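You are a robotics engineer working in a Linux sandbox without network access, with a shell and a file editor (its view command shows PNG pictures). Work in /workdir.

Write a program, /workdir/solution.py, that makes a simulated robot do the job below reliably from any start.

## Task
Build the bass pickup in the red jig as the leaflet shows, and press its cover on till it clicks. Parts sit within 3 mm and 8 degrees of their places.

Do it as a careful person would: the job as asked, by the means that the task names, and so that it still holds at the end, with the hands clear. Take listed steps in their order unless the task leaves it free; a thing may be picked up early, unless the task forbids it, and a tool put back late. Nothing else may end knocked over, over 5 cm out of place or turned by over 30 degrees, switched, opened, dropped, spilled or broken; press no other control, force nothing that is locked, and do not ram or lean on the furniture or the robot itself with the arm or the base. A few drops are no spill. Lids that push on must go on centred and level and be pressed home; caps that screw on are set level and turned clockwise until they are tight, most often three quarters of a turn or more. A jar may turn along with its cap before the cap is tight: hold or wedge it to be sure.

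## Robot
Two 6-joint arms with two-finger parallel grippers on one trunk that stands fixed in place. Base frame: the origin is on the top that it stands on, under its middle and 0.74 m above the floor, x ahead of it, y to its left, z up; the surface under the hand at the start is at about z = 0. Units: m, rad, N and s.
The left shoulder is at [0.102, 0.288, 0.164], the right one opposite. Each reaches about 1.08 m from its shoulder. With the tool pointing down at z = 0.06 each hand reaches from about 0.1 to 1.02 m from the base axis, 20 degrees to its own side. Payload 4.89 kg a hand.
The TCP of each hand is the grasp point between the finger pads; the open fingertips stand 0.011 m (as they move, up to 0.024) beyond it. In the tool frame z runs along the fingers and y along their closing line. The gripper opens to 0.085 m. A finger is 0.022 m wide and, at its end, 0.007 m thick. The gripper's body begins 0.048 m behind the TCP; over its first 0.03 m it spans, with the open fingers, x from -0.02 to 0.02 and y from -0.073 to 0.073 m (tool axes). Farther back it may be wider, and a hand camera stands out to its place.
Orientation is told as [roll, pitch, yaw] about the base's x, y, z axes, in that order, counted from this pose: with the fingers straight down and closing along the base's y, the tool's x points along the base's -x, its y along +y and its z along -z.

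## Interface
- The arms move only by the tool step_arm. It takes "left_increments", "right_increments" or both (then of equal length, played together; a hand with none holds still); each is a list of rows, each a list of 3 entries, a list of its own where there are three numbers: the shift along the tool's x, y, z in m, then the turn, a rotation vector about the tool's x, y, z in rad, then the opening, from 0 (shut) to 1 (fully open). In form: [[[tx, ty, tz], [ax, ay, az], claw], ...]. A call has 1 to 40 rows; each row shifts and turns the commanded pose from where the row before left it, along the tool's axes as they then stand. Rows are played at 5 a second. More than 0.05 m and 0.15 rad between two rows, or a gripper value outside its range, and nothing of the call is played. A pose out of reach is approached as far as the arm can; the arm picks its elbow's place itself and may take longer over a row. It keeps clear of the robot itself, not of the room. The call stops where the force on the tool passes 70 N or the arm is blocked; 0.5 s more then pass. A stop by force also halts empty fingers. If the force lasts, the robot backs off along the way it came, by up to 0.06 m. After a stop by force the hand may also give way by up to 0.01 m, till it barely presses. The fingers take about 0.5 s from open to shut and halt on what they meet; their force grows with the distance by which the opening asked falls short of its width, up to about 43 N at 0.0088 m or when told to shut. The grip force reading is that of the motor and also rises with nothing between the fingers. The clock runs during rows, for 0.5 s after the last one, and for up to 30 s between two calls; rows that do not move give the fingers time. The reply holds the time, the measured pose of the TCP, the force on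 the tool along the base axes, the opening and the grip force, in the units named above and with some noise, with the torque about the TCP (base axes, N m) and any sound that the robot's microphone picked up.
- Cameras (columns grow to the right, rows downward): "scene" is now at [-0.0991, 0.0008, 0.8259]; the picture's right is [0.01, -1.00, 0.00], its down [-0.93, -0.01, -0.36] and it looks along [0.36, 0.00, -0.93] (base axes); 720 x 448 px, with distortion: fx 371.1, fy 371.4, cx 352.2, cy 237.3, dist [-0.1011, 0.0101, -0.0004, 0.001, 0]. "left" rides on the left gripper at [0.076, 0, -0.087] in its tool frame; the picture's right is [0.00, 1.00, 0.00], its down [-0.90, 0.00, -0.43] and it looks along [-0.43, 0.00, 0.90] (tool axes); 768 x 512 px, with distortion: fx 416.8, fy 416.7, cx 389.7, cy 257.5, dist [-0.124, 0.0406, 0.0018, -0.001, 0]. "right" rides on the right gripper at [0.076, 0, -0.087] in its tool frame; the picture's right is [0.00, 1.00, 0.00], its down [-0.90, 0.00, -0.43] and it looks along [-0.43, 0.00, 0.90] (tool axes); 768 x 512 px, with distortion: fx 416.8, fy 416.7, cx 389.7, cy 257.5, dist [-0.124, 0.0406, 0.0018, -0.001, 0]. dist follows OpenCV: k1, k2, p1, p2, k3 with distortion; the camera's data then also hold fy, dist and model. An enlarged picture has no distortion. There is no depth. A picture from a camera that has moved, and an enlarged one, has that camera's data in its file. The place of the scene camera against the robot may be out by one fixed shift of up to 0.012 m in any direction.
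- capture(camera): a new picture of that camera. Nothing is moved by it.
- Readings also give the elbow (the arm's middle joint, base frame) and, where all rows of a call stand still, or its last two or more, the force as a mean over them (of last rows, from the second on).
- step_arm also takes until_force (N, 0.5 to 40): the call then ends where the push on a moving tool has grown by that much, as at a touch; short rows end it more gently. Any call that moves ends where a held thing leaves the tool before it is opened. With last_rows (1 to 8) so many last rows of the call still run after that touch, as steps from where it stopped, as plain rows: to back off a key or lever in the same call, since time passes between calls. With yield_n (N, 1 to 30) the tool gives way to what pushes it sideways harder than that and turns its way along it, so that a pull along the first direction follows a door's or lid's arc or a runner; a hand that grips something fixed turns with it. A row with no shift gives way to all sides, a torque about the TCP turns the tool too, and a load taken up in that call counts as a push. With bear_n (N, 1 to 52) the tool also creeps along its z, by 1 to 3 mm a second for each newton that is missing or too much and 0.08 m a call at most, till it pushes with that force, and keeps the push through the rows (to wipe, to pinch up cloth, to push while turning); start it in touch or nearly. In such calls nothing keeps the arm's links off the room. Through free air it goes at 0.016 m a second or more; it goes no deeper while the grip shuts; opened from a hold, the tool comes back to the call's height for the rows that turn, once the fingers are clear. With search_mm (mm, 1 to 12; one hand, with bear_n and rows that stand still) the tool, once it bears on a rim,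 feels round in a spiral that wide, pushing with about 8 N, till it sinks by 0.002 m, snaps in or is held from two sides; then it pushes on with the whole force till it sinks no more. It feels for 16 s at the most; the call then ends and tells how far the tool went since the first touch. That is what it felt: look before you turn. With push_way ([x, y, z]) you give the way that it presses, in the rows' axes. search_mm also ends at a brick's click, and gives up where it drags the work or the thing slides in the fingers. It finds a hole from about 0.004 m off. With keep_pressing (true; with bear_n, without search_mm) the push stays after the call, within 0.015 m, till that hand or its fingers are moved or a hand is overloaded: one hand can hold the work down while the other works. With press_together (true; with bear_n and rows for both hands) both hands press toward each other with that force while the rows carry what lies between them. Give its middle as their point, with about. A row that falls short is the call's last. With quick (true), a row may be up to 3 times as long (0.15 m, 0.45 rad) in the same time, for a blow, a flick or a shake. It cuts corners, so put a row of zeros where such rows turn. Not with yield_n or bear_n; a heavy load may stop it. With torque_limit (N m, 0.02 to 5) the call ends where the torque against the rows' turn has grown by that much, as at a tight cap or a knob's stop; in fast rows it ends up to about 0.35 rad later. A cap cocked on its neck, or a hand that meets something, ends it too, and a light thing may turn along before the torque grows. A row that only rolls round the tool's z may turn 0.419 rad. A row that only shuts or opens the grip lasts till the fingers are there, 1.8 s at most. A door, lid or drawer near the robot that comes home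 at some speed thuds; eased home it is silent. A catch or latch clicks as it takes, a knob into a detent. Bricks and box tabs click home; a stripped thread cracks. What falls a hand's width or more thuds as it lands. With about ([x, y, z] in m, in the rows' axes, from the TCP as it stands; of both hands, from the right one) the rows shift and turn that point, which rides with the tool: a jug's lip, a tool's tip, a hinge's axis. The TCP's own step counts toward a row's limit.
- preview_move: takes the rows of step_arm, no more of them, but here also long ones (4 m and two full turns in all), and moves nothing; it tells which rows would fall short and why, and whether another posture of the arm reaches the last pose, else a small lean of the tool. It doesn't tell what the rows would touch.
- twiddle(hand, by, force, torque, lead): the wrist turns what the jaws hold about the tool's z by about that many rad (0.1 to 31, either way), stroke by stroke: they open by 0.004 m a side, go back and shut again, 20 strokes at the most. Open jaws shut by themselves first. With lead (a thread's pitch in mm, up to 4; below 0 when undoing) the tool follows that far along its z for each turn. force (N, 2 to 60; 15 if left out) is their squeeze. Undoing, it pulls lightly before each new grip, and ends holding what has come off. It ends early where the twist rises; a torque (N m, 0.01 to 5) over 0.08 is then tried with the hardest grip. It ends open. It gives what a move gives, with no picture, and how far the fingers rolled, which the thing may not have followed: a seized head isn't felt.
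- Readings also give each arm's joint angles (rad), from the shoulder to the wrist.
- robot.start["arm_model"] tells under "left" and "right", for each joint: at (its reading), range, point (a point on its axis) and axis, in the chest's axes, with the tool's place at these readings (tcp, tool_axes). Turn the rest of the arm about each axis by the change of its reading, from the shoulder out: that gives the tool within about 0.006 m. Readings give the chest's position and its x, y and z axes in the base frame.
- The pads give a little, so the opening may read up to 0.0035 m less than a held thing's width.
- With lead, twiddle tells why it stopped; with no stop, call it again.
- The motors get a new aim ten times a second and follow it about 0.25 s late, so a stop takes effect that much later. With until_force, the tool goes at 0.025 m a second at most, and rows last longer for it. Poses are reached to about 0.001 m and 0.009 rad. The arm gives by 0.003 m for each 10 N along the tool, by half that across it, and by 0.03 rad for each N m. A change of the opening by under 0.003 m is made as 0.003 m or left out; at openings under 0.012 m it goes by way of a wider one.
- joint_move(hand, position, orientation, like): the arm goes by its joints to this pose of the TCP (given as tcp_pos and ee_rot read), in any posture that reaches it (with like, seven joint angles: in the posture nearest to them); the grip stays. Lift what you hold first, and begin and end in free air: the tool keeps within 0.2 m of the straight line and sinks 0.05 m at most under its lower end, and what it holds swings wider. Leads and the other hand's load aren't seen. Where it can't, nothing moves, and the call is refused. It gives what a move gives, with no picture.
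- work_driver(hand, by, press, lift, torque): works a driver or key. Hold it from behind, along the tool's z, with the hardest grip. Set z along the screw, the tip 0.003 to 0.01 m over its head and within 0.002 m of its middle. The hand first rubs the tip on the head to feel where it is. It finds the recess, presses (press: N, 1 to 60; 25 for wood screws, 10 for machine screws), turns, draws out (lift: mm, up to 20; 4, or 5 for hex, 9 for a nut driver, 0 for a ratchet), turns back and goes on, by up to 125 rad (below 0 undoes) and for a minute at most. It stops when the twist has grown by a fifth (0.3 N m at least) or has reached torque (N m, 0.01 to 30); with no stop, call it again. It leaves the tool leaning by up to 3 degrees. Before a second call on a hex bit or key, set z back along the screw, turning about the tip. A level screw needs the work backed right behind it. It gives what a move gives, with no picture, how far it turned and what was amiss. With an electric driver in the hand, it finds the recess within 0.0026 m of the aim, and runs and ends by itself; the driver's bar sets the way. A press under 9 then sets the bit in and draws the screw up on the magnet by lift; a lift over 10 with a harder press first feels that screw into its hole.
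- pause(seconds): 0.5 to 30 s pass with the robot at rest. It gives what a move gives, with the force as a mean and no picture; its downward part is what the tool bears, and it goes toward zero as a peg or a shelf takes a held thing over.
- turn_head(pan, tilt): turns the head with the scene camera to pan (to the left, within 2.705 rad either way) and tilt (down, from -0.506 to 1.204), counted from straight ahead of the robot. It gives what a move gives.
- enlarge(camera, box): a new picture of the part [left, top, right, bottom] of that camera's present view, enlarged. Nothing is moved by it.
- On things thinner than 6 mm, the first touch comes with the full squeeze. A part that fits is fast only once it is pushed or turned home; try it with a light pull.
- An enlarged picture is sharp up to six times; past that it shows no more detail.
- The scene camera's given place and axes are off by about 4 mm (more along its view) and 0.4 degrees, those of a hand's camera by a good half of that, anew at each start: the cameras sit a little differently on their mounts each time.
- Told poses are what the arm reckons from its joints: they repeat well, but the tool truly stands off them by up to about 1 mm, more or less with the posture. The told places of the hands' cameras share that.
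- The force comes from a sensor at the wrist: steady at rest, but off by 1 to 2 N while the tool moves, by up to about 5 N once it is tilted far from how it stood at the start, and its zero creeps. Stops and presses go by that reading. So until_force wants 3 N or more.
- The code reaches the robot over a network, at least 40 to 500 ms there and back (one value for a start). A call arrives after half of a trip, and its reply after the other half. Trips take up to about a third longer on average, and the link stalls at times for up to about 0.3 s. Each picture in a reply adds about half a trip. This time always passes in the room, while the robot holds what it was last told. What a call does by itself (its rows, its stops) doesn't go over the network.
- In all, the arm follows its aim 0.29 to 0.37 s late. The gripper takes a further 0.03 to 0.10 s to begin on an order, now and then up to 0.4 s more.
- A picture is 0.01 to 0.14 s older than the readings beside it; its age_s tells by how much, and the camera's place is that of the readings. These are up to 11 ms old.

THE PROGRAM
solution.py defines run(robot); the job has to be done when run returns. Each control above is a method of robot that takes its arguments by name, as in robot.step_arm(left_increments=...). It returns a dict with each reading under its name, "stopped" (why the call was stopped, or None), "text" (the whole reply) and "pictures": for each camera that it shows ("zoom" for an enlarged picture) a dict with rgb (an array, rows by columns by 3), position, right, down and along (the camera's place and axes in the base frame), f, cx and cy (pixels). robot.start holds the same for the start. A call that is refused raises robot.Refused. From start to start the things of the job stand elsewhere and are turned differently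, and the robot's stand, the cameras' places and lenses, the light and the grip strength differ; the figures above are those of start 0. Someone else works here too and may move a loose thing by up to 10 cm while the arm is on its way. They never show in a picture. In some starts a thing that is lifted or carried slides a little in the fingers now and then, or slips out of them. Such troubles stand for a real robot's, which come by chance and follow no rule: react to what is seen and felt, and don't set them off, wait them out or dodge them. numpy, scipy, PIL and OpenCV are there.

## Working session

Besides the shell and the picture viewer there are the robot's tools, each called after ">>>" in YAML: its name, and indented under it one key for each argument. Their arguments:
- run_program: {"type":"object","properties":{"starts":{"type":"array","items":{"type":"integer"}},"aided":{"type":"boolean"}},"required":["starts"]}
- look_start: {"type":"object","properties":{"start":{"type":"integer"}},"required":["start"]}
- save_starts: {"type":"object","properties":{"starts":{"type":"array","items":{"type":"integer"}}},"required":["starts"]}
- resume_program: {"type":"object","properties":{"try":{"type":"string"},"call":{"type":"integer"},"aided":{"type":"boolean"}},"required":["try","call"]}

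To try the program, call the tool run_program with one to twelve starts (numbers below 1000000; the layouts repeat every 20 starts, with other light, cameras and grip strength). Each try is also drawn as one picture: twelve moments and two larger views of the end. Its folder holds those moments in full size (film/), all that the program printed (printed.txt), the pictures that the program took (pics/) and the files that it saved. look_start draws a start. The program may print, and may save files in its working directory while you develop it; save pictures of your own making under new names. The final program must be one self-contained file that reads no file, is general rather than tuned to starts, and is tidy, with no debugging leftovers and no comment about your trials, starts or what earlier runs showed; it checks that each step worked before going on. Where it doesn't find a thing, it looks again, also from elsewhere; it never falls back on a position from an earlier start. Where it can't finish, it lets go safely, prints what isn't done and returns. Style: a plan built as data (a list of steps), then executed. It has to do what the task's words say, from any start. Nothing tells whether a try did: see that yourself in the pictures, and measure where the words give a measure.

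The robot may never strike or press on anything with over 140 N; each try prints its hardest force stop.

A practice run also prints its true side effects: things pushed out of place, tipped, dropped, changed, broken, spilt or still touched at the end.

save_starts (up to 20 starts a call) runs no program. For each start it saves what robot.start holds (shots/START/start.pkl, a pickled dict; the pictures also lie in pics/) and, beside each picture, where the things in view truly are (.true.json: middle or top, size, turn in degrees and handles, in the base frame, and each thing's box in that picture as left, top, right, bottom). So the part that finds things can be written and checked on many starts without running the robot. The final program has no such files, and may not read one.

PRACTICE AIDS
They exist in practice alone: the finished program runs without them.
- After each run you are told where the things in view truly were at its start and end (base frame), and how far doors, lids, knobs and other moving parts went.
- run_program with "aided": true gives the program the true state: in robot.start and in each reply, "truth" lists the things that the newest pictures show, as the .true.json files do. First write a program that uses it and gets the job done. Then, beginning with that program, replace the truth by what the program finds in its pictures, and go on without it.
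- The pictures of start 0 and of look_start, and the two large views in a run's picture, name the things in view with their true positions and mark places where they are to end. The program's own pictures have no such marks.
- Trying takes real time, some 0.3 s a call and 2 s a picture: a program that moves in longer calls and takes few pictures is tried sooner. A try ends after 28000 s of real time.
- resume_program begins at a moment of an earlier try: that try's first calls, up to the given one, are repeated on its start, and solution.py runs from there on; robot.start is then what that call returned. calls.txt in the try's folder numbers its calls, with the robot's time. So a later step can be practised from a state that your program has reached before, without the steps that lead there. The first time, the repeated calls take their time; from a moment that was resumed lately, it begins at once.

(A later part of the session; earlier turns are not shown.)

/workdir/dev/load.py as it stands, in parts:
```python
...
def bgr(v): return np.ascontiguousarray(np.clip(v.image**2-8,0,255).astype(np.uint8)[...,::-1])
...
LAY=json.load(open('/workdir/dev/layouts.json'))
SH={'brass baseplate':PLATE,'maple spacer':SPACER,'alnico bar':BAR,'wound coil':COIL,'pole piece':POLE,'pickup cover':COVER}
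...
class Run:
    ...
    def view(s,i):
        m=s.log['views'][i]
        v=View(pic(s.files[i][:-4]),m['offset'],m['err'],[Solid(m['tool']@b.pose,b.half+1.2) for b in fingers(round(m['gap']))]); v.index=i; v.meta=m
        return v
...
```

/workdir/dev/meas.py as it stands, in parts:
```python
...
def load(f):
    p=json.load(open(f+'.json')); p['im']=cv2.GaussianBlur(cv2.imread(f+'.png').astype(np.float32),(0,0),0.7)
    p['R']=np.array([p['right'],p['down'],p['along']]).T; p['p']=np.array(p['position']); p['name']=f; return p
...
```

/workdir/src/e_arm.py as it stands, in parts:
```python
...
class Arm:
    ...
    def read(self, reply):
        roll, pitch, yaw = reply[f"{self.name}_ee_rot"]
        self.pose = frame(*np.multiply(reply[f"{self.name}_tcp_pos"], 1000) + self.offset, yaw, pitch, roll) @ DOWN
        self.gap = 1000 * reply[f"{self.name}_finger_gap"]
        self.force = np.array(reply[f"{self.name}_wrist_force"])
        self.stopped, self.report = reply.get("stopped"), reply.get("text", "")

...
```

```bash
cd /workdir; cat src/h_scout.py; cat dev/hooks.py dev/x_survey.py dev/load.py dev/build.py
```

```text
# ---------------------------------------------------------------- finding things

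@dataclass(frozen=True)
class Look:
    """How to tell a kind of part from above: its stance, the least score, and the range of log(red / blue)."""
    shape: Shape
    stance: np.ndarray
    pitch: float
    least: float
    warmth: tuple


LOOKS = [Look(COVER, frame(z=20), 1.5, 0.66, (-0.3, 0.6)),
         Look(PLATE, frame(z=16), 1.5, 0.5, (0.2, 1.5)),
         Look(COIL, frame(z=14), 1.2, 0.54, (-0.6, 0.4)),
         Look(BAR, frame(z=17), 1.2, 0.6, (-0.6, 0.15)),
         Look(SPACER, frame(z=17), 0.9, 0.62, (0.12, 0.9)),
         Look(POLE, frame(z=15), 0.5, 0.45, (-0.6, 0.35)),
         Look(POLE, frame(z=7, pitch=np.pi / 2), 0.7, 0.42, (-0.6, 0.35))]
TOUCH_GIVE = 0.5
STOCK = {PLATE: 1, SPACER: 2, BAR: 1, COIL: 2, POLE: 8, COVER: 1}


def is_lying(shape, pose):
    return shape.is_round and tilt_of(pose) > 0.8


def look_of(shape, pose):
    return next(look for look in LOOKS if look.shape is shape and is_lying(shape, look.stance) == is_lying(shape, pose))


def has_colour(view, shape, pose):
    """Tells a part from cloth, jig, holes and bare board by the colour of its top."""
    along, across = np.meshgrid(np.linspace(-0.7, 0.7, 9), np.linspace(-0.7, 0.7, 9))
    lying = is_lying(shape, pose)
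    face = (-np.sqrt(1 - across ** 2), across, along) if lying else (along * 0.8, across, 1 + 0 * along)
    colours = view.colours(carried(pose, np.stack(face, -1) * shape.half), 0.3)
    red, green, blue = 2 * np.log(np.median(colours, (0, 1)))
    low, high = look_of(shape, pose).warmth
    if not low < red - blue < high or green - (red + blue) / 2 < -0.15:
        return False
    if lying:
        return colours.mean((1, 2)).std() > 0.33
    surround = view.colours(pose[:3, 3] + 35 * np.stack([along, across, 0 * along], -1), 1)
    return not shape.is_round or np.median(colours) > 0.6 * np.median(surround)


def overlap(a, b):
    """Tells whether two parts would cover one another, seen from above."""
    body_a, body_b = (part.shape.solids[0].moved(shifted(part.pose, -part.pose[2, 3] * UP)) for part in (a, b))
    if distance(body_a.pose, body_b.pose) > np.linalg.norm(body_a.half) + np.linalg.norm(body_b.half):
        return False
    return min(one.distance_to(other.skin(4)[:, :3] * (1, 1, 0)).min()
               for one, other in ((body_a, body_b), (body_b, body_a))) < -min(2.5, 0.9 * min(*body_a.half, *body_b.half))


class Scout:
    """Finds the jig, the leaflet and the parts, and keeps the model of the bench up to date."""

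    def __init__(self, pilot):
        self.pilot, self.bench = pilot, pilot.bench

    def overview(self, arm, pose):
        if not self.pilot.travel(arm, pose @ DOWN):
            return []
        return [arm.photograph(carried(arm.pose @ LENS, [(-9, -9, 1), (9, 9, 1)]))]

    def find_jig(self):
        """Looks down from high up, from one place after another, till the jig shows."""
        for x, y in ((300, 0), (300, 200), (300, -200), (450, 100), (450, -100), (230, 0)):
            arm = self.pilot.arms_for((x, y))[0]
            for view in self.overview(arm, frame(x, y, 330, pitch=0.25)):
                for rough in sweep(view, JIG, frame(z=JIG_HEIGHT), np.array([x - 20.0, y, 0]), 230, 2.0, 0.25)[:6]:
                    match = fit(JIG, rough.pose, [view], (3, 3, 3, 0.003, 0.003, 0.03))
                    red, green, blue = np.median(view.colours(carried(match.pose, around((0, 0, 7), 38))[None], 1)[0], 0)
                    if match.score > 0.55 and red > 1.15 * max(green, blue):
                        self.bench.jig = frame(*match.pose[:2, 3], JIG_HEIGHT, yaw_of(match.pose) % np.pi)
                        return
        raise Setback("the jig is nowhere in sight")

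    def find_leaflet(self):
        expected = self.bench.jig @ frame(70, -150, -JIG_HEIGHT)
        views = []
        for aside in (230, 140):
            for arm in self.pilot.arms_for((0, 0)):
                views += self.overview(arm, expected @ frame(arm.side * aside, -30, 400, (arm.side + 1) * np.pi / 2, 0.1))
            match = leaflet_in(views, expected)
            if match.score > 0.4:
                self.bench.leaflet = match.pose
                return
        raise Setback("the leaflet is nowhere in sight")

    def calibrate(self, arm):
        """Learns how the camera sits from views all round the jig, and the height of the hand from a touch."""
        bench, views, poses = self.bench, [], []
        arm.lens_error = np.eye(4)
        for quarter, height in ((0, 220), (0, 85), (1, 85), (2, 85), (3, 85)):
            pose = bench.jig @ frame(z=height, yaw=(-1 - arm.side * quarter) * np.pi / 2) @ frame(x=60 - 0.55 * height) @ DOWN
            if self.pilot.travel(arm, pose):
                view = arm.photograph(carried(bench.jig, JIG.rims[:, :3] * 1.1))
                match = fit(JIG, bench.jig, [view], (3, 3, 3, 0.01, 0.01, 0.02))
                if match.score > 0.55:
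                    views.append(view)
                    poses.append(match.pose)
        if len(views) < 3:
            raise Setback(f"the {arm.name} camera has too few views of the jig")
        error, seen = lens_error_from(views, poses)
        felt = self.touch_jig(arm, seen) - JIG.half[2]
        arm.lens_error = frame(*LENS[2, :3] * (seen[2, 3] - felt)) @ error
        if not any(other.offset.any() for other in self.pilot.arms):
            bench.jig = frame(*seen[:2, 3], JIG_HEIGHT, yaw_of(seen))
        arm.shift_origin(bench.jig[:3, 3] - (*seen[:2, 3], felt))

    def touch_jig(self, arm, jig):
        """The height at which the shut fingers touch the jig's rim."""
        arm.grip(0)
        hover = jig @ frame(0, 36, JIG.half[2] + finger_reach(0) + 12, -np.pi / 2) @ DOWN
        if not self.pilot.travel(arm, hover) or not arm.feel(raised(hover, -20)):
            raise Setback(f"the {arm.name} hand does not feel the jig")
        height = arm.pose[2, 3] - finger_reach(0) + TOUCH_GIVE
        arm.move(raised(hover, 10))
        arm.grip(FULL_GAP)
        return height

    def settle(self, shape, pose, views, slack=1.5):
        """The best fit of a part that rests about here."""
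        hiders = self.bench.tall_things()
        best = Match(pose, 0.0)
        for rest in self.bench.rests(shape, pose):
            tipped = tilt_of(rest) > 0.03 and not shape.is_round
            if len(views) == 1:
                sight = views[0].eye - pose[:3, 3]
                rest = shifted(rest, sight * (1, 1, 0) * (rest[2, 3] - pose[2, 3]) / sight[2])
            lean = 0.06 if tipped else 0.002
            turn = 0.001 if shape.is_round and not is_lying(shape, rest) else 0.02 * slack * (3 if shape.is_round else 1)
            match = fit(shape, rest, views, (slack, slack, 1.0 if tipped else 0.3, lean, lean, turn), hiders)
            if match.score - 0.03 * tipped > best.score:
                best = Match(match.pose, match.score - 0.03 * tipped)
        return best

    def is_possible(self, part):
        """Tells whether the part stands clear of the robot, the leaflet and the seated parts like it."""
        x, y, _ = centre = part.pose[:3, 3]
        twins = [other for other in self.bench.parts if other.seated and other.shape is part.shape]
        return (np.hypot(x - SHOULDER[0], abs(y) + SHOULDER[1]) > 85
                and all(solid.distance_to(centre) > 3 for solid in self.bench.tall_things())
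                and all(np.linalg.norm((twin.pose[:3, 3] - centre)[:2]) > 5 for twin in twins))

    def scan(self, view, centre, span, shapes):
        """Brings the model up to date within a square about the centre."""
        bench, found = self.bench, []
        for part in bench.loose():
            if np.abs(part.pose[:2, 3] - centre[:2]).max() < span and view.shows(part.pose[None, :3, 3], bench.tall_things())[0]:
                match = self.settle(part.shape, part.pose, [view], 0.8)
                bench.parts.remove(part)
                if match.score > 0.85 * look_of(part.shape, part.pose).least and has_colour(view, part.shape, match.pose):
                    part.pose, part.score = match.pose, match.score
                    found.append(part)
        for look in (look for look in LOOKS if look.shape in shapes):
            roughs = sweep(view, look.shape, look.stance, centre * (1, 1, 0), span, look.pitch, 0.55 * look.least)
            for rough in roughs[:40 if look.shape.is_round else 6]:
                if has_colour(view, look.shape, rough.pose):
                    match = self.settle(look.shape, rough.pose, [view])
                    part = Part(look.shape, match.pose, match.score)
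                    if match.score > look.least and has_colour(view, part.shape, part.pose) and self.is_possible(part):
                        found.append(part)
        kept = []
        for part in sorted(bench.loose() + found, key=lambda part: -part.score - (0 if part.shape.is_round else 0.3)):
            if not any(overlap(part, other) for other in kept):
                kept.append(part)
        bench.parts = [part for part in bench.parts if part.seated] + kept
# ---- development hooks
import pickle, time as _time
LOG = dict(views=[], fits=[], notes=[])
class _Counting:
    def __init__(s, robot): s.r = robot; s.n = 0; s.start = robot.start; s.Refused = robot.Refused; s.t = 0
    def __getattr__(s, name):
        def call(**kw):
            s.n += 1; out = getattr(s.r, name)(**kw); s.t = out.get('time_s', s.t)
            if name == 'step_arm': LOG.setdefault('calls', []).append((s.n, {k: v for k, v in kw.items() if 'incr' not in k}, {k: v for k, v in out.items() if k != 'pictures'}))
            return out
        return call
_photo = Arm.photograph
def _photograph(self, points):
    v = _photo(self, points); v.index = len(LOG['views'])
    LOG['views'].append(dict(n=self.robot.n, arm=self.name, offset=self.offset.copy(), err=self.lens_error.copy(), tool=self.pose.copy(), gap=self.gap, told=v.told, tag=LOG.get('tag')))
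    return v
Arm.photograph = _photograph
_fit = fit
def fit(shape, guess, views, spread, hiders=(), axes=np.eye(3)):
    m = _fit(shape, guess, views, spread, hiders, axes)
    LOG['fits'].append(dict(shape=shape.name, guess=guess, views=[v.index for v in views], spread=spread, hiders=[(h.pose, h.half) for h in hiders], axes=axes, pose=m.pose, score=m.score, tag=LOG.get('tag')))
    return m
def six(p): return np.round(np.r_[p[:3, 3], np.degrees(Rotation.from_matrix(p[:3, :3]).as_euler('ZYX'))], 2).tolist()
def save_log(): pickle.dump(LOG, open('log.pkl', 'wb'))
def run(robot):
    robot=_Counting(robot); bench=Bench(); pilot=Pilot(robot,bench); scout=Scout(pilot); t0=_time.time()
    try:
        for a in pilot.arms: a.move(raised(a.pose,360-a.pose[2,3]))
        for a in pilot.arms: pilot.park(a)
        LOG['tag']='jig'; scout.find_jig(); LOG['tag']='leaflet'; scout.find_leaflet()
        LOG['tag']='cal'
        for a in pilot.arms_for((0,0)):
            scout.calibrate(a); print(a.name,(twist_of(a.lens_error)*[1,1,1,1e3,1e3,1e3]).round(2),a.offset.round(2))
        print('jig',six(bench.jig),'leaf',six(bench.leaflet),robot.t,_time.time()-t0)
        LOG['jig']=bench.jig; LOG['leaflet']=bench.leaflet; LOG['cells']=[]; LOG['tag']='survey'
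        for x,y in [(-340,-150),(-340,20),(-340,190),(-170,190),(-170,20),(-170,-150),(0,-150),(0,20),(0,190),(170,190),(170,20),(170,-150)]:
            c=carried(bench.jig,(x,y,0))
            try: v=pilot.look(pilot.arms_for(c)[0],c,115,310); LOG['cells'].append((c,v.index))
            except Setback as e: print(e)
        print(robot.t,_time.time()-t0)
    finally: save_log()
import glob,json,os,pickle,sys,time
for _f in sorted(glob.glob('/workdir/src/*.py')): exec(compile(open(_f).read(),_f,'exec'))
sys.path.insert(0,'/workdir/dev'); from mont import mont
np.set_printoptions(precision=2,suppress=True,linewidth=200)
def pic(f):
    p=json.load(open(f+'.json')); p['rgb']=cv2.imread(f+'.png')[...,::-1]; return p
def view_of(f,err=np.eye(4),gap=85.2,off=np.zeros(3)):
    v=View(pic(f),off,err,[]); T=v.told@inverse(LENS); v.blinds=[Solid(T@s.pose,s.half+2) for s in fingers(gap)]; v.name=f; return v
def six(p): return np.r_[p[:3,3],np.degrees(Rotation.from_matrix(p[:3,:3]).as_euler('ZYX'))]
def bgr(v): return np.ascontiguousarray(np.clip(v.image**2-8,0,255).astype(np.uint8)[...,::-1])
def overlay(v,shape,pose,im=None,col=(0,255,0),hiders=(),r=18):
    im=bgr(v) if im is None else im
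    P,_,w=shape.edges(carried(inverse(pose),v.eye)); P=carried(pose,P[w>0])
    for u in v.pixels(P[v.shows(P,hiders)]): cv2.circle(im,(int(u[0]*16),int(u[1]*16)),r,col,-1,16,4)
    return im
LAY=json.load(open('/workdir/dev/layouts.json'))
SH={'brass baseplate':PLATE,'maple spacer':SPACER,'alnico bar':BAR,'wound coil':COIL,'pole piece':POLE,'pickup cover':COVER}
SHN={s.name:s for s in (JIG,LEAFLET,*SH.values())}
class Run:
    def __init__(s,d):
        s.d=d; s.log=pickle.load(open(d+'/log.pkl','rb')); s.start=int(d.split('start')[-1])
        s.files=sorted(glob.glob(d+'/pics/*_zoom.png'),key=lambda f:int(os.path.basename(f).split('_')[0])); s.c={}
        s.files=s.files[len(s.files)-len(s.log['views']):]
    def view(s,i):
        m=s.log['views'][i]
        v=View(pic(s.files[i][:-4]),m['offset'],m['err'],[Solid(m['tool']@b.pose,b.half+1.2) for b in fingers(round(m['gap']))]); v.index=i; v.meta=m
        return v
    def truth(s): return [(SH[t['name']],np.array(t['centre'])*1e3,t) for t in LAY[str(s.start%20)] if t['name'] in SH]
SURVEYS=sorted(glob.glob('/workdir/runs/01[234]_start*'))
import glob,sys
src=''.join(open(f).read() for f in sorted(glob.glob('/workdir/src/*.py')))
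for extra in sys.argv[1:]: src+='\n\n'+open('/workdir/dev/'+extra+'.py').read()
open('/workdir/solution.py','w').write(src); compile(src,'solution.py','exec'); print(len(src.splitlines()),'lines')
```

```bash
cd /workdir; cat dev/t_scan.py; ls runs | tail -30; ls start0/pics pics shots | head -50
```

```text
exec(open('dev/load.py').read())
from multiprocessing import Pool
import types
def job(d):
    cv2.setNumThreads(1); t0=time.time()
    r=Run(d); b=Bench(r.log['jig'],r.log['leaflet']); T=r.truth(); sc=Scout(types.SimpleNamespace(bench=b))
    for c,i in r.log['cells']: sc.scan(r.view(i),c,95,list(STOCK))
    o=d[-2:]+' %.0fs '%(time.time()-t0)+' '.join(str(len(b.loose(s))) for s in STOCK); used=set(); errs=[]
    for sh,c,t in T:
        P=[p for p in b.parts if p.shape is sh and np.linalg.norm(p.pose[:3,3]-c-(0,0,-9*(sh is PLATE)))<4]
        if not P: o+=f'\n   MISSED {sh.name} {c} tilt {t["tilt"]}'; continue
        used.add(P[0]); tl=np.degrees(tilt_of(P[0].pose))
        if abs(tl-t['tilt'])>2 or 2<t['tilt']<80: o+=f'\n   tilt {sh.name} {tl:.0f} vs {t["tilt"]} {P[0].pose[:3,3]-c} {P[0].score:.2f}'
    for p in b.parts:
        if p not in used and (p.shape is not POLE or p.score<0.55 or tilt_of(p.pose)>.5): o+=f'\n   extra {p.shape.name} {six(p.pose)} {p.score:.2f}'
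    return o
if __name__=='__main__':
    with Pool(2) as p: print('\n'.join(p.map(job,[d for d in SURVEYS if len(sys.argv)<2 or d[-2:] in sys.argv[1:]])))
006_start14
006_start15
006_start16
006_start17
006_start18
006_start19
006_start6
006_start8
007_start1
008_start2
009_start1
010_start1
011_start1
012_start0
013_start21
013_start22
013_start23
013_start24
013_start25
013_start26
013_start27
013_start28
013_start29
013_start30
014_start31
014_start33
014_start35
014_start36
014_start38
014_start39
pics:

shots:
0
1
10
11
12
13
14
15
16
17
18
19
2
3
4
5
6
7
8
9

start0/pics:
000_left.json
000_left.png
000_right.json
000_right.png
000_scene.json
000_scene.png
```

View /workdir/start0/pics/000_scene.png

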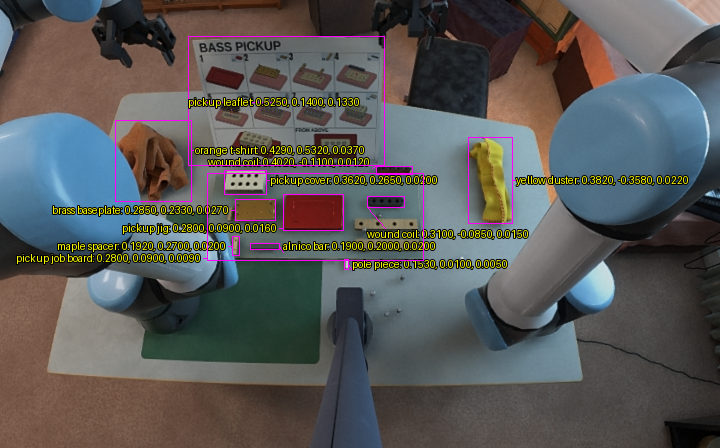

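```bash
cd /workdir; export OMP_NUM_THREADS=1 OPENBLAS_NUM_THREADS=1; cat > /tmp/l.py <<'E'
exec(open('dev/load.py').read())
print(LAY['0'][0]); 
for k in range(20):
    L=LAY[str(k)]
    j=[t for t in L if t['name']=='pickup jig'][0]
    print(k,'jig',np.round(np.array(j['centre'])*1e3).astype(int).tolist(), j.get('yaw'), ' '.join(f"{t['name'].split()[-1][:4] if t['name']!='pole piece' else 'P'}({t['centre'][0]*1e3:.0f},{t['centre'][1]*1e3:.0f},{t['centre'][2]*1e3:.0f})" for t in L if t['name'] in SH))
E
python3 /tmp/l.py
```

```text
{'name': 'brass baseplate', 'centre': [0.285, 0.233, 0.027], 'size': [0.096, 0.054, 0.02], 'yaw': -87.0, 'tilt': 0, 'foot_top_z': [0.017, 0.038]}
0 jig [280, 90, 16] -90.0 base(285,233,27) spac(192,270,20) bar(190,200,20) coil(402,-110,12) coil(310,-85,15) P(153,10,5) cove(362,265,20) P(268,-66,20) P(83,-50,11) P(45,-109,11) P(120,-120,11) P(231,-32,20) P(37,-81,11) P(163,-258,11)
1 jig [330, 40, 16] -90.0 base(325,215,27) spac(242,265,20) spac(242,220,20) bar(240,150,20) coil(415,-135,15) coil(360,-135,15) P(226,-116,20) P(127,-90,11) P(129,-212,11) P(230,-212,20) P(170,-106,11) P(224,-36,20) P(88,-159,11) cove(412,215,20) P(199,-282,11)
2 jig [330, 40, 16] -90.0 base(325,215,27) spac(242,265,20) spac(242,220,20) bar(240,150,20) coil(435,-93,15) coil(372,-173,15) cove(412,215,20) P(282,-214,20) P(228,-19,20) P(277,-291,11) P(188,-12,11) P(163,-77,11) P(134,-217,11) P(168,-111,11) P(171,-243,11)
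3 jig [280, -60, 16] -90.0 base(275,115,27) spac(192,165,20) spac(192,120,20) bar(190,50,20) coil(365,-235,15) coil(310,-235,15) P(170,-98,20) P(117,-247,11) P(137,-241,5) P(130,-86,11) cove(362,115,20) P(124,-115,11) P(196,-110,20) P(144,-263,5) P(227,-326,11)
4 jig [330, 40, 16] -90.0 base(325,215,27) spac(242,265,20) spac(242,220,20) bar(240,150,20) coil(458,-180,11) coil(360,-135,15) P(190,-321,11) P(271,-232,5) cove(412,215,20) P(222,-270,11) P(242,10,20) P(249,-256,11) P(153,1,11) P(122,-23,11) P(142,-106,11)
5 jig [330, 40, 16] -90.0 base(325,215,27) spac(242,265,20) spac(242,220,20) bar(240,150,20) coil(339,-123,15) coil(501,-180,6) P(252,2,20) P(221,13,20) P(246,-29,20) P(140,-140,11) cove(412,215,20) P(221,-233,11) P(266,-203,20) P(207,-109,11) P(155,-268,11)
6 jig [330, 40, 16] -90.0 base(327,192,27) spac(242,265,20) spac(242,220,20) bar(240,150,20) coil(415,-135,15) coil(348,-178,15) P(174,6,11) P(145,-3,11) P(219,-132,20) P(319,-58,20) P(273,-80,20) P(270,-277,11) cove(412,215,20)
7 jig [230, 90, 16] -90.0 base(225,265,27) bar(140,200,20) coil(353,-118,14) coil(258,-129,15) P(183,-196,11) P(116,-181,5) P(152,-182,5) P(128,-198,11) cove(312,249,20) spac(142,270,20) P(77,-73,11) P(161,13,20) P(147,56,20)
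8 jig [330, -10, 16] -90.0 base(325,165,27) spac(242,170,20) bar(240,100,20) coil(463,-218,12) coil(340,-222,15) cove(425,93,20)
9 jig [330, 40, 16] -90.0 base(325,215,27) spac(242,265,20) spac(242,220,20) bar(240,150,20) coil(418,-29,15) coil(354,-171,15) P(433,-257,11) cove(412,215,20) P(253,-53,20) P(233,-216,20) P(151,-56,11) P(125,-179,11) P(121,-86,11) P(218,-80,20) P(95,-171,11)
10 jig [330, 40, 16] -90.0 base(322,160,24) spac(242,265,20) spac(242,220,20) bar(240,150,20) coil(415,-135,15) coil(332,-134,15) cove(412,215,20) P(78,-195,11) P(118,-201,11) P(313,-255,11) P(263,-227,11) P(177,1,11) P(206,-13,11) P(114,-85,11) P(169,-75,11)
11 jig [280, 40, 16] -90.0 base(275,215,27) spac(192,265,20) spac(192,220,20) bar(190,150,20) coil(362,-88,15) coil(306,-176,15) P(45,-94,11) P(142,-40,11) P(203,-330,11) P(69,-194,11) P(101,-38,11) P(107,-96,11) P(54,-147,11) P(160,-208,11) cove(365,233,20)
12 jig [330, 40, 16] -90.0 base(325,215,27) spac(242,265,20) spac(242,220,20) bar(240,150,20) coil(436,-168,15) coil(384,-108,15) cove(414,200,20) P(246,-31,20) P(277,-176,20) P(295,-215,20) P(163,-103,11) P(130,-153,11) P(189,-199,11) P(139,-55,11) P(159,-25,11)
13 jig [230, 40, 16] -90.0 base(225,215,27) spac(142,265,20) spac(142,220,20) bar(140,150,20) coil(352,58,12) coil(260,-135,15) P(164,-8,20) P(179,-243,11) P(86,-48,11) P(128,-35,20) P(147,-244,11) P(94,-236,11) cove(312,215,20) P(99,8,11) P(164,-310,11)
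14 jig [330, 40, 16] -90.0 base(325,215,27) spac(242,265,20) spac(242,220,20) bar(240,150,20) coil(428,36,15) coil(370,-93,15) P(182,-105,11) P(219,-182,20) P(205,-229,11) cove(412,215,20) P(205,-156,11) P(308,-260,11) P(274,-76,20) P(163,12,11) P(112,-98,11)
15 jig [330, -60, 16] -90.0 base(424,-2,19) spac(242,165,20) spac(242,120,20) bar(240,50,20) coil(412,-208,15) coil(360,-235,15) P(138,-120,11) P(128,-195,11) P(275,-364,11) P(168,-96,11) P(234,-142,20) P(276,-284,20) cove(379,118,20) P(218,-341,5) P(232,-420,11)
16 jig [330, 40, 16] -90.0 base(325,215,27) spac(242,265,20) spac(242,220,20) bar(240,150,20) coil(415,-135,15) coil(333,-164,15) P(202,-216,5) cove(412,215,20) P(276,-129,20) P(191,-46,11) P(209,-123,11) P(118,-85,11) P(145,-78,11) P(208,-176,11) P(120,-178,11)
17 jig [330, 40, 16] -90.0 base(325,215,27) spac(242,265,20) spac(242,220,20) bar(240,150,20) coil(417,-63,15) coil(353,-174,15) P(287,-55,20) P(275,-249,11) P(185,-208,11) P(72,-172,11) P(138,-187,11) cove(412,215,20) P(236,-13,20) P(210,-83,11) P(169,-65,11)
18 jig [330, -10, 16] -90.0 base(325,165,27) spac(242,215,20) spac(242,170,20) bar(240,100,20) coil(424,-97,15) coil(389,-224,15) cove(408,178,20) P(270,-293,11) P(278,-241,20) P(205,-173,11) P(168,-53,11) P(198,-49,11) P(135,-145,11) P(148,-197,11) P(195,-348,11)
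19 jig [280, -10, 16] -90.0 base(275,165,27) spac(192,215,20) spac(192,170,20) bar(190,100,20) coil(422,-203,12) coil(309,-148,15) cove(362,165,20) P(267,-345,11) P(131,-120,11) P(130,-42,11) P(67,-101,11) P(171,-129,20) P(126,-197,11) P(49,-231,11) P(128,-265,11)
```

```bash
cd /workdir; export OMP_NUM_THREADS=1 OPENBLAS_NUM_THREADS=1; cat > /tmp/v.py <<'E'
exec(open('dev/load.py').read())
r=Run('runs/013_start21')
print(r.log['calls'][-1][2].keys()); print(r.log['calls'][-1][2]['text'])
for n,o,c in r.log['calls']:
    if o: print(n,o,c['text'][:400])
ims=[]
for c,i in r.log['cells']:
    v=r.view(i); 
    if c[1]>150 and c[0]<400: ims.append(bgr(v)); print(c,i,ims[-1].shape)
cv2.imwrite('dev/m.png',np.vstack(ims))
E
python3 /tmp/v.py
```

```text
dict_keys(['stopped', 'text', 'time_s', 'left_tcp_pos', 'left_ee_rot', 'left_wrist_force', 'left_mean force', 'left_moment', 'left_finger_gap', 'left_grasp_force', 'left_joint angles', 'left_elbow', 'right_tcp_pos', 'right_ee_rot', 'right_wrist_force', 'right_mean force', 'right_moment', 'right_finger_gap', 'right_grasp_force', 'right_joint angles', 'right_elbow', "left joints allow a turn about the tool's z of", 'chest position', 'chest axes', 'head pan, tilt'])
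time_s: 172.8
left_tcp_pos: [0.4763, 0.1943, 0.2281]
left_ee_rot: [0.052, 0.056, -1.04]
left_wrist_force: [-0.3, -0.6, -0.5]
left_mean force: [0.37, -0.3, -0.54]
left_moment: [0.06, -0.03, 0.0]
left_finger_gap: 0.0849
left_grasp_force: 0.1
left_joint angles: [0.25, -0.033, 0.0, 1.913, 1.878, 1.648, -0.792]
left_elbow: [0.0451, 0.4171, 0.5891]
right_tcp_pos: [0.3994, -0.5202, 0.3194]
right_ee_rot: [0.0, -0.004, -0.003]
right_wrist_force: [0.1, 0.3, -0.2]
right_mean force: [0.09, 0.61, -0.25]
right_moment: [-0.04, 0.01, -0.02]
right_finger_gap: 0.0849
right_grasp_force: 0.1
right_joint angles: [-0.677, -0.4, 0.0, 1.957, 1.56, 1.569, -0.674]
right_elbow: [-0.0651, -0.311, 0.556]
left joints allow a turn about the tool's z of: [2.269, -3.84]
chest position: [0.0, 0.0001, 0.1639]
chest axes: [[1.0, 0.0, 0.0], [0.0, 1.0, 0.0], [0.0, 0.0, 1.0]]
head pan, tilt: [-0.222, 1.141]
37 {'until_force': 4} time_s: 70.8
left_tcp_pos: [0.2935, 0.0398, 0.0466]
left_ee_rot: [-0.002, 0.0, 0.0]
left_wrist_force: [0.9, 0.5, 1.1]
left_moment: [-0.06, 0.12, 0.02]
left_finger_gap: 0.0
left_grasp_force: 40.6
left_joint angles: [0.714, 0.159, 0.0, 2.264, 2.424, 1.569, 0.714]
left_elbow: [0.106, 0.3699, 0.5839]
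right_tcp_pos: [0.4, -0.52, 0.3208]
right_ee_rot: [0.0, -0.002, 0.0]
right_wrist_force: [-0.3, 0.3, -0
61 {'until_force': 4} time_s: 118.7
left_tcp_pos: [0.3996, 0.5193, 0.3208]
left_ee_rot: [0.006, -0.002, 0.0]
left_wrist_force: [0.9, -0.1, -1.2]
left_moment: [0.02, 0.11, 0.01]
left_finger_gap: 0.0849
left_grasp_force: 0.0
left_joint angles: [-0.67, -0.4, 0.0, 1.953, 1.559, 1.574, -0.67]
left_elbow: [-0.065, 0.3121, 0.5559]
right_tcp_pos: [0.2945, 0.0393, 0.0466]
right_ee_rot: [-0.002, -0.004, -0.005]
right_wrist_force
[139.97 209.66  16.  ] 22 (512, 768, 3)
[309.97 209.59  16.  ] 23 (512, 768, 3)
```

```bash
cd /workdir; ls src; ls -la dev/m.png
```

```text
a_geometry.py
b_shapes.py
c_vision.py
d_robot.py
e_arm.py
f_bench.py
g_pilot.py
h_scout.py
-rw-r--r-- 1 agent agent 896750 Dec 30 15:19 dev/m.png
```

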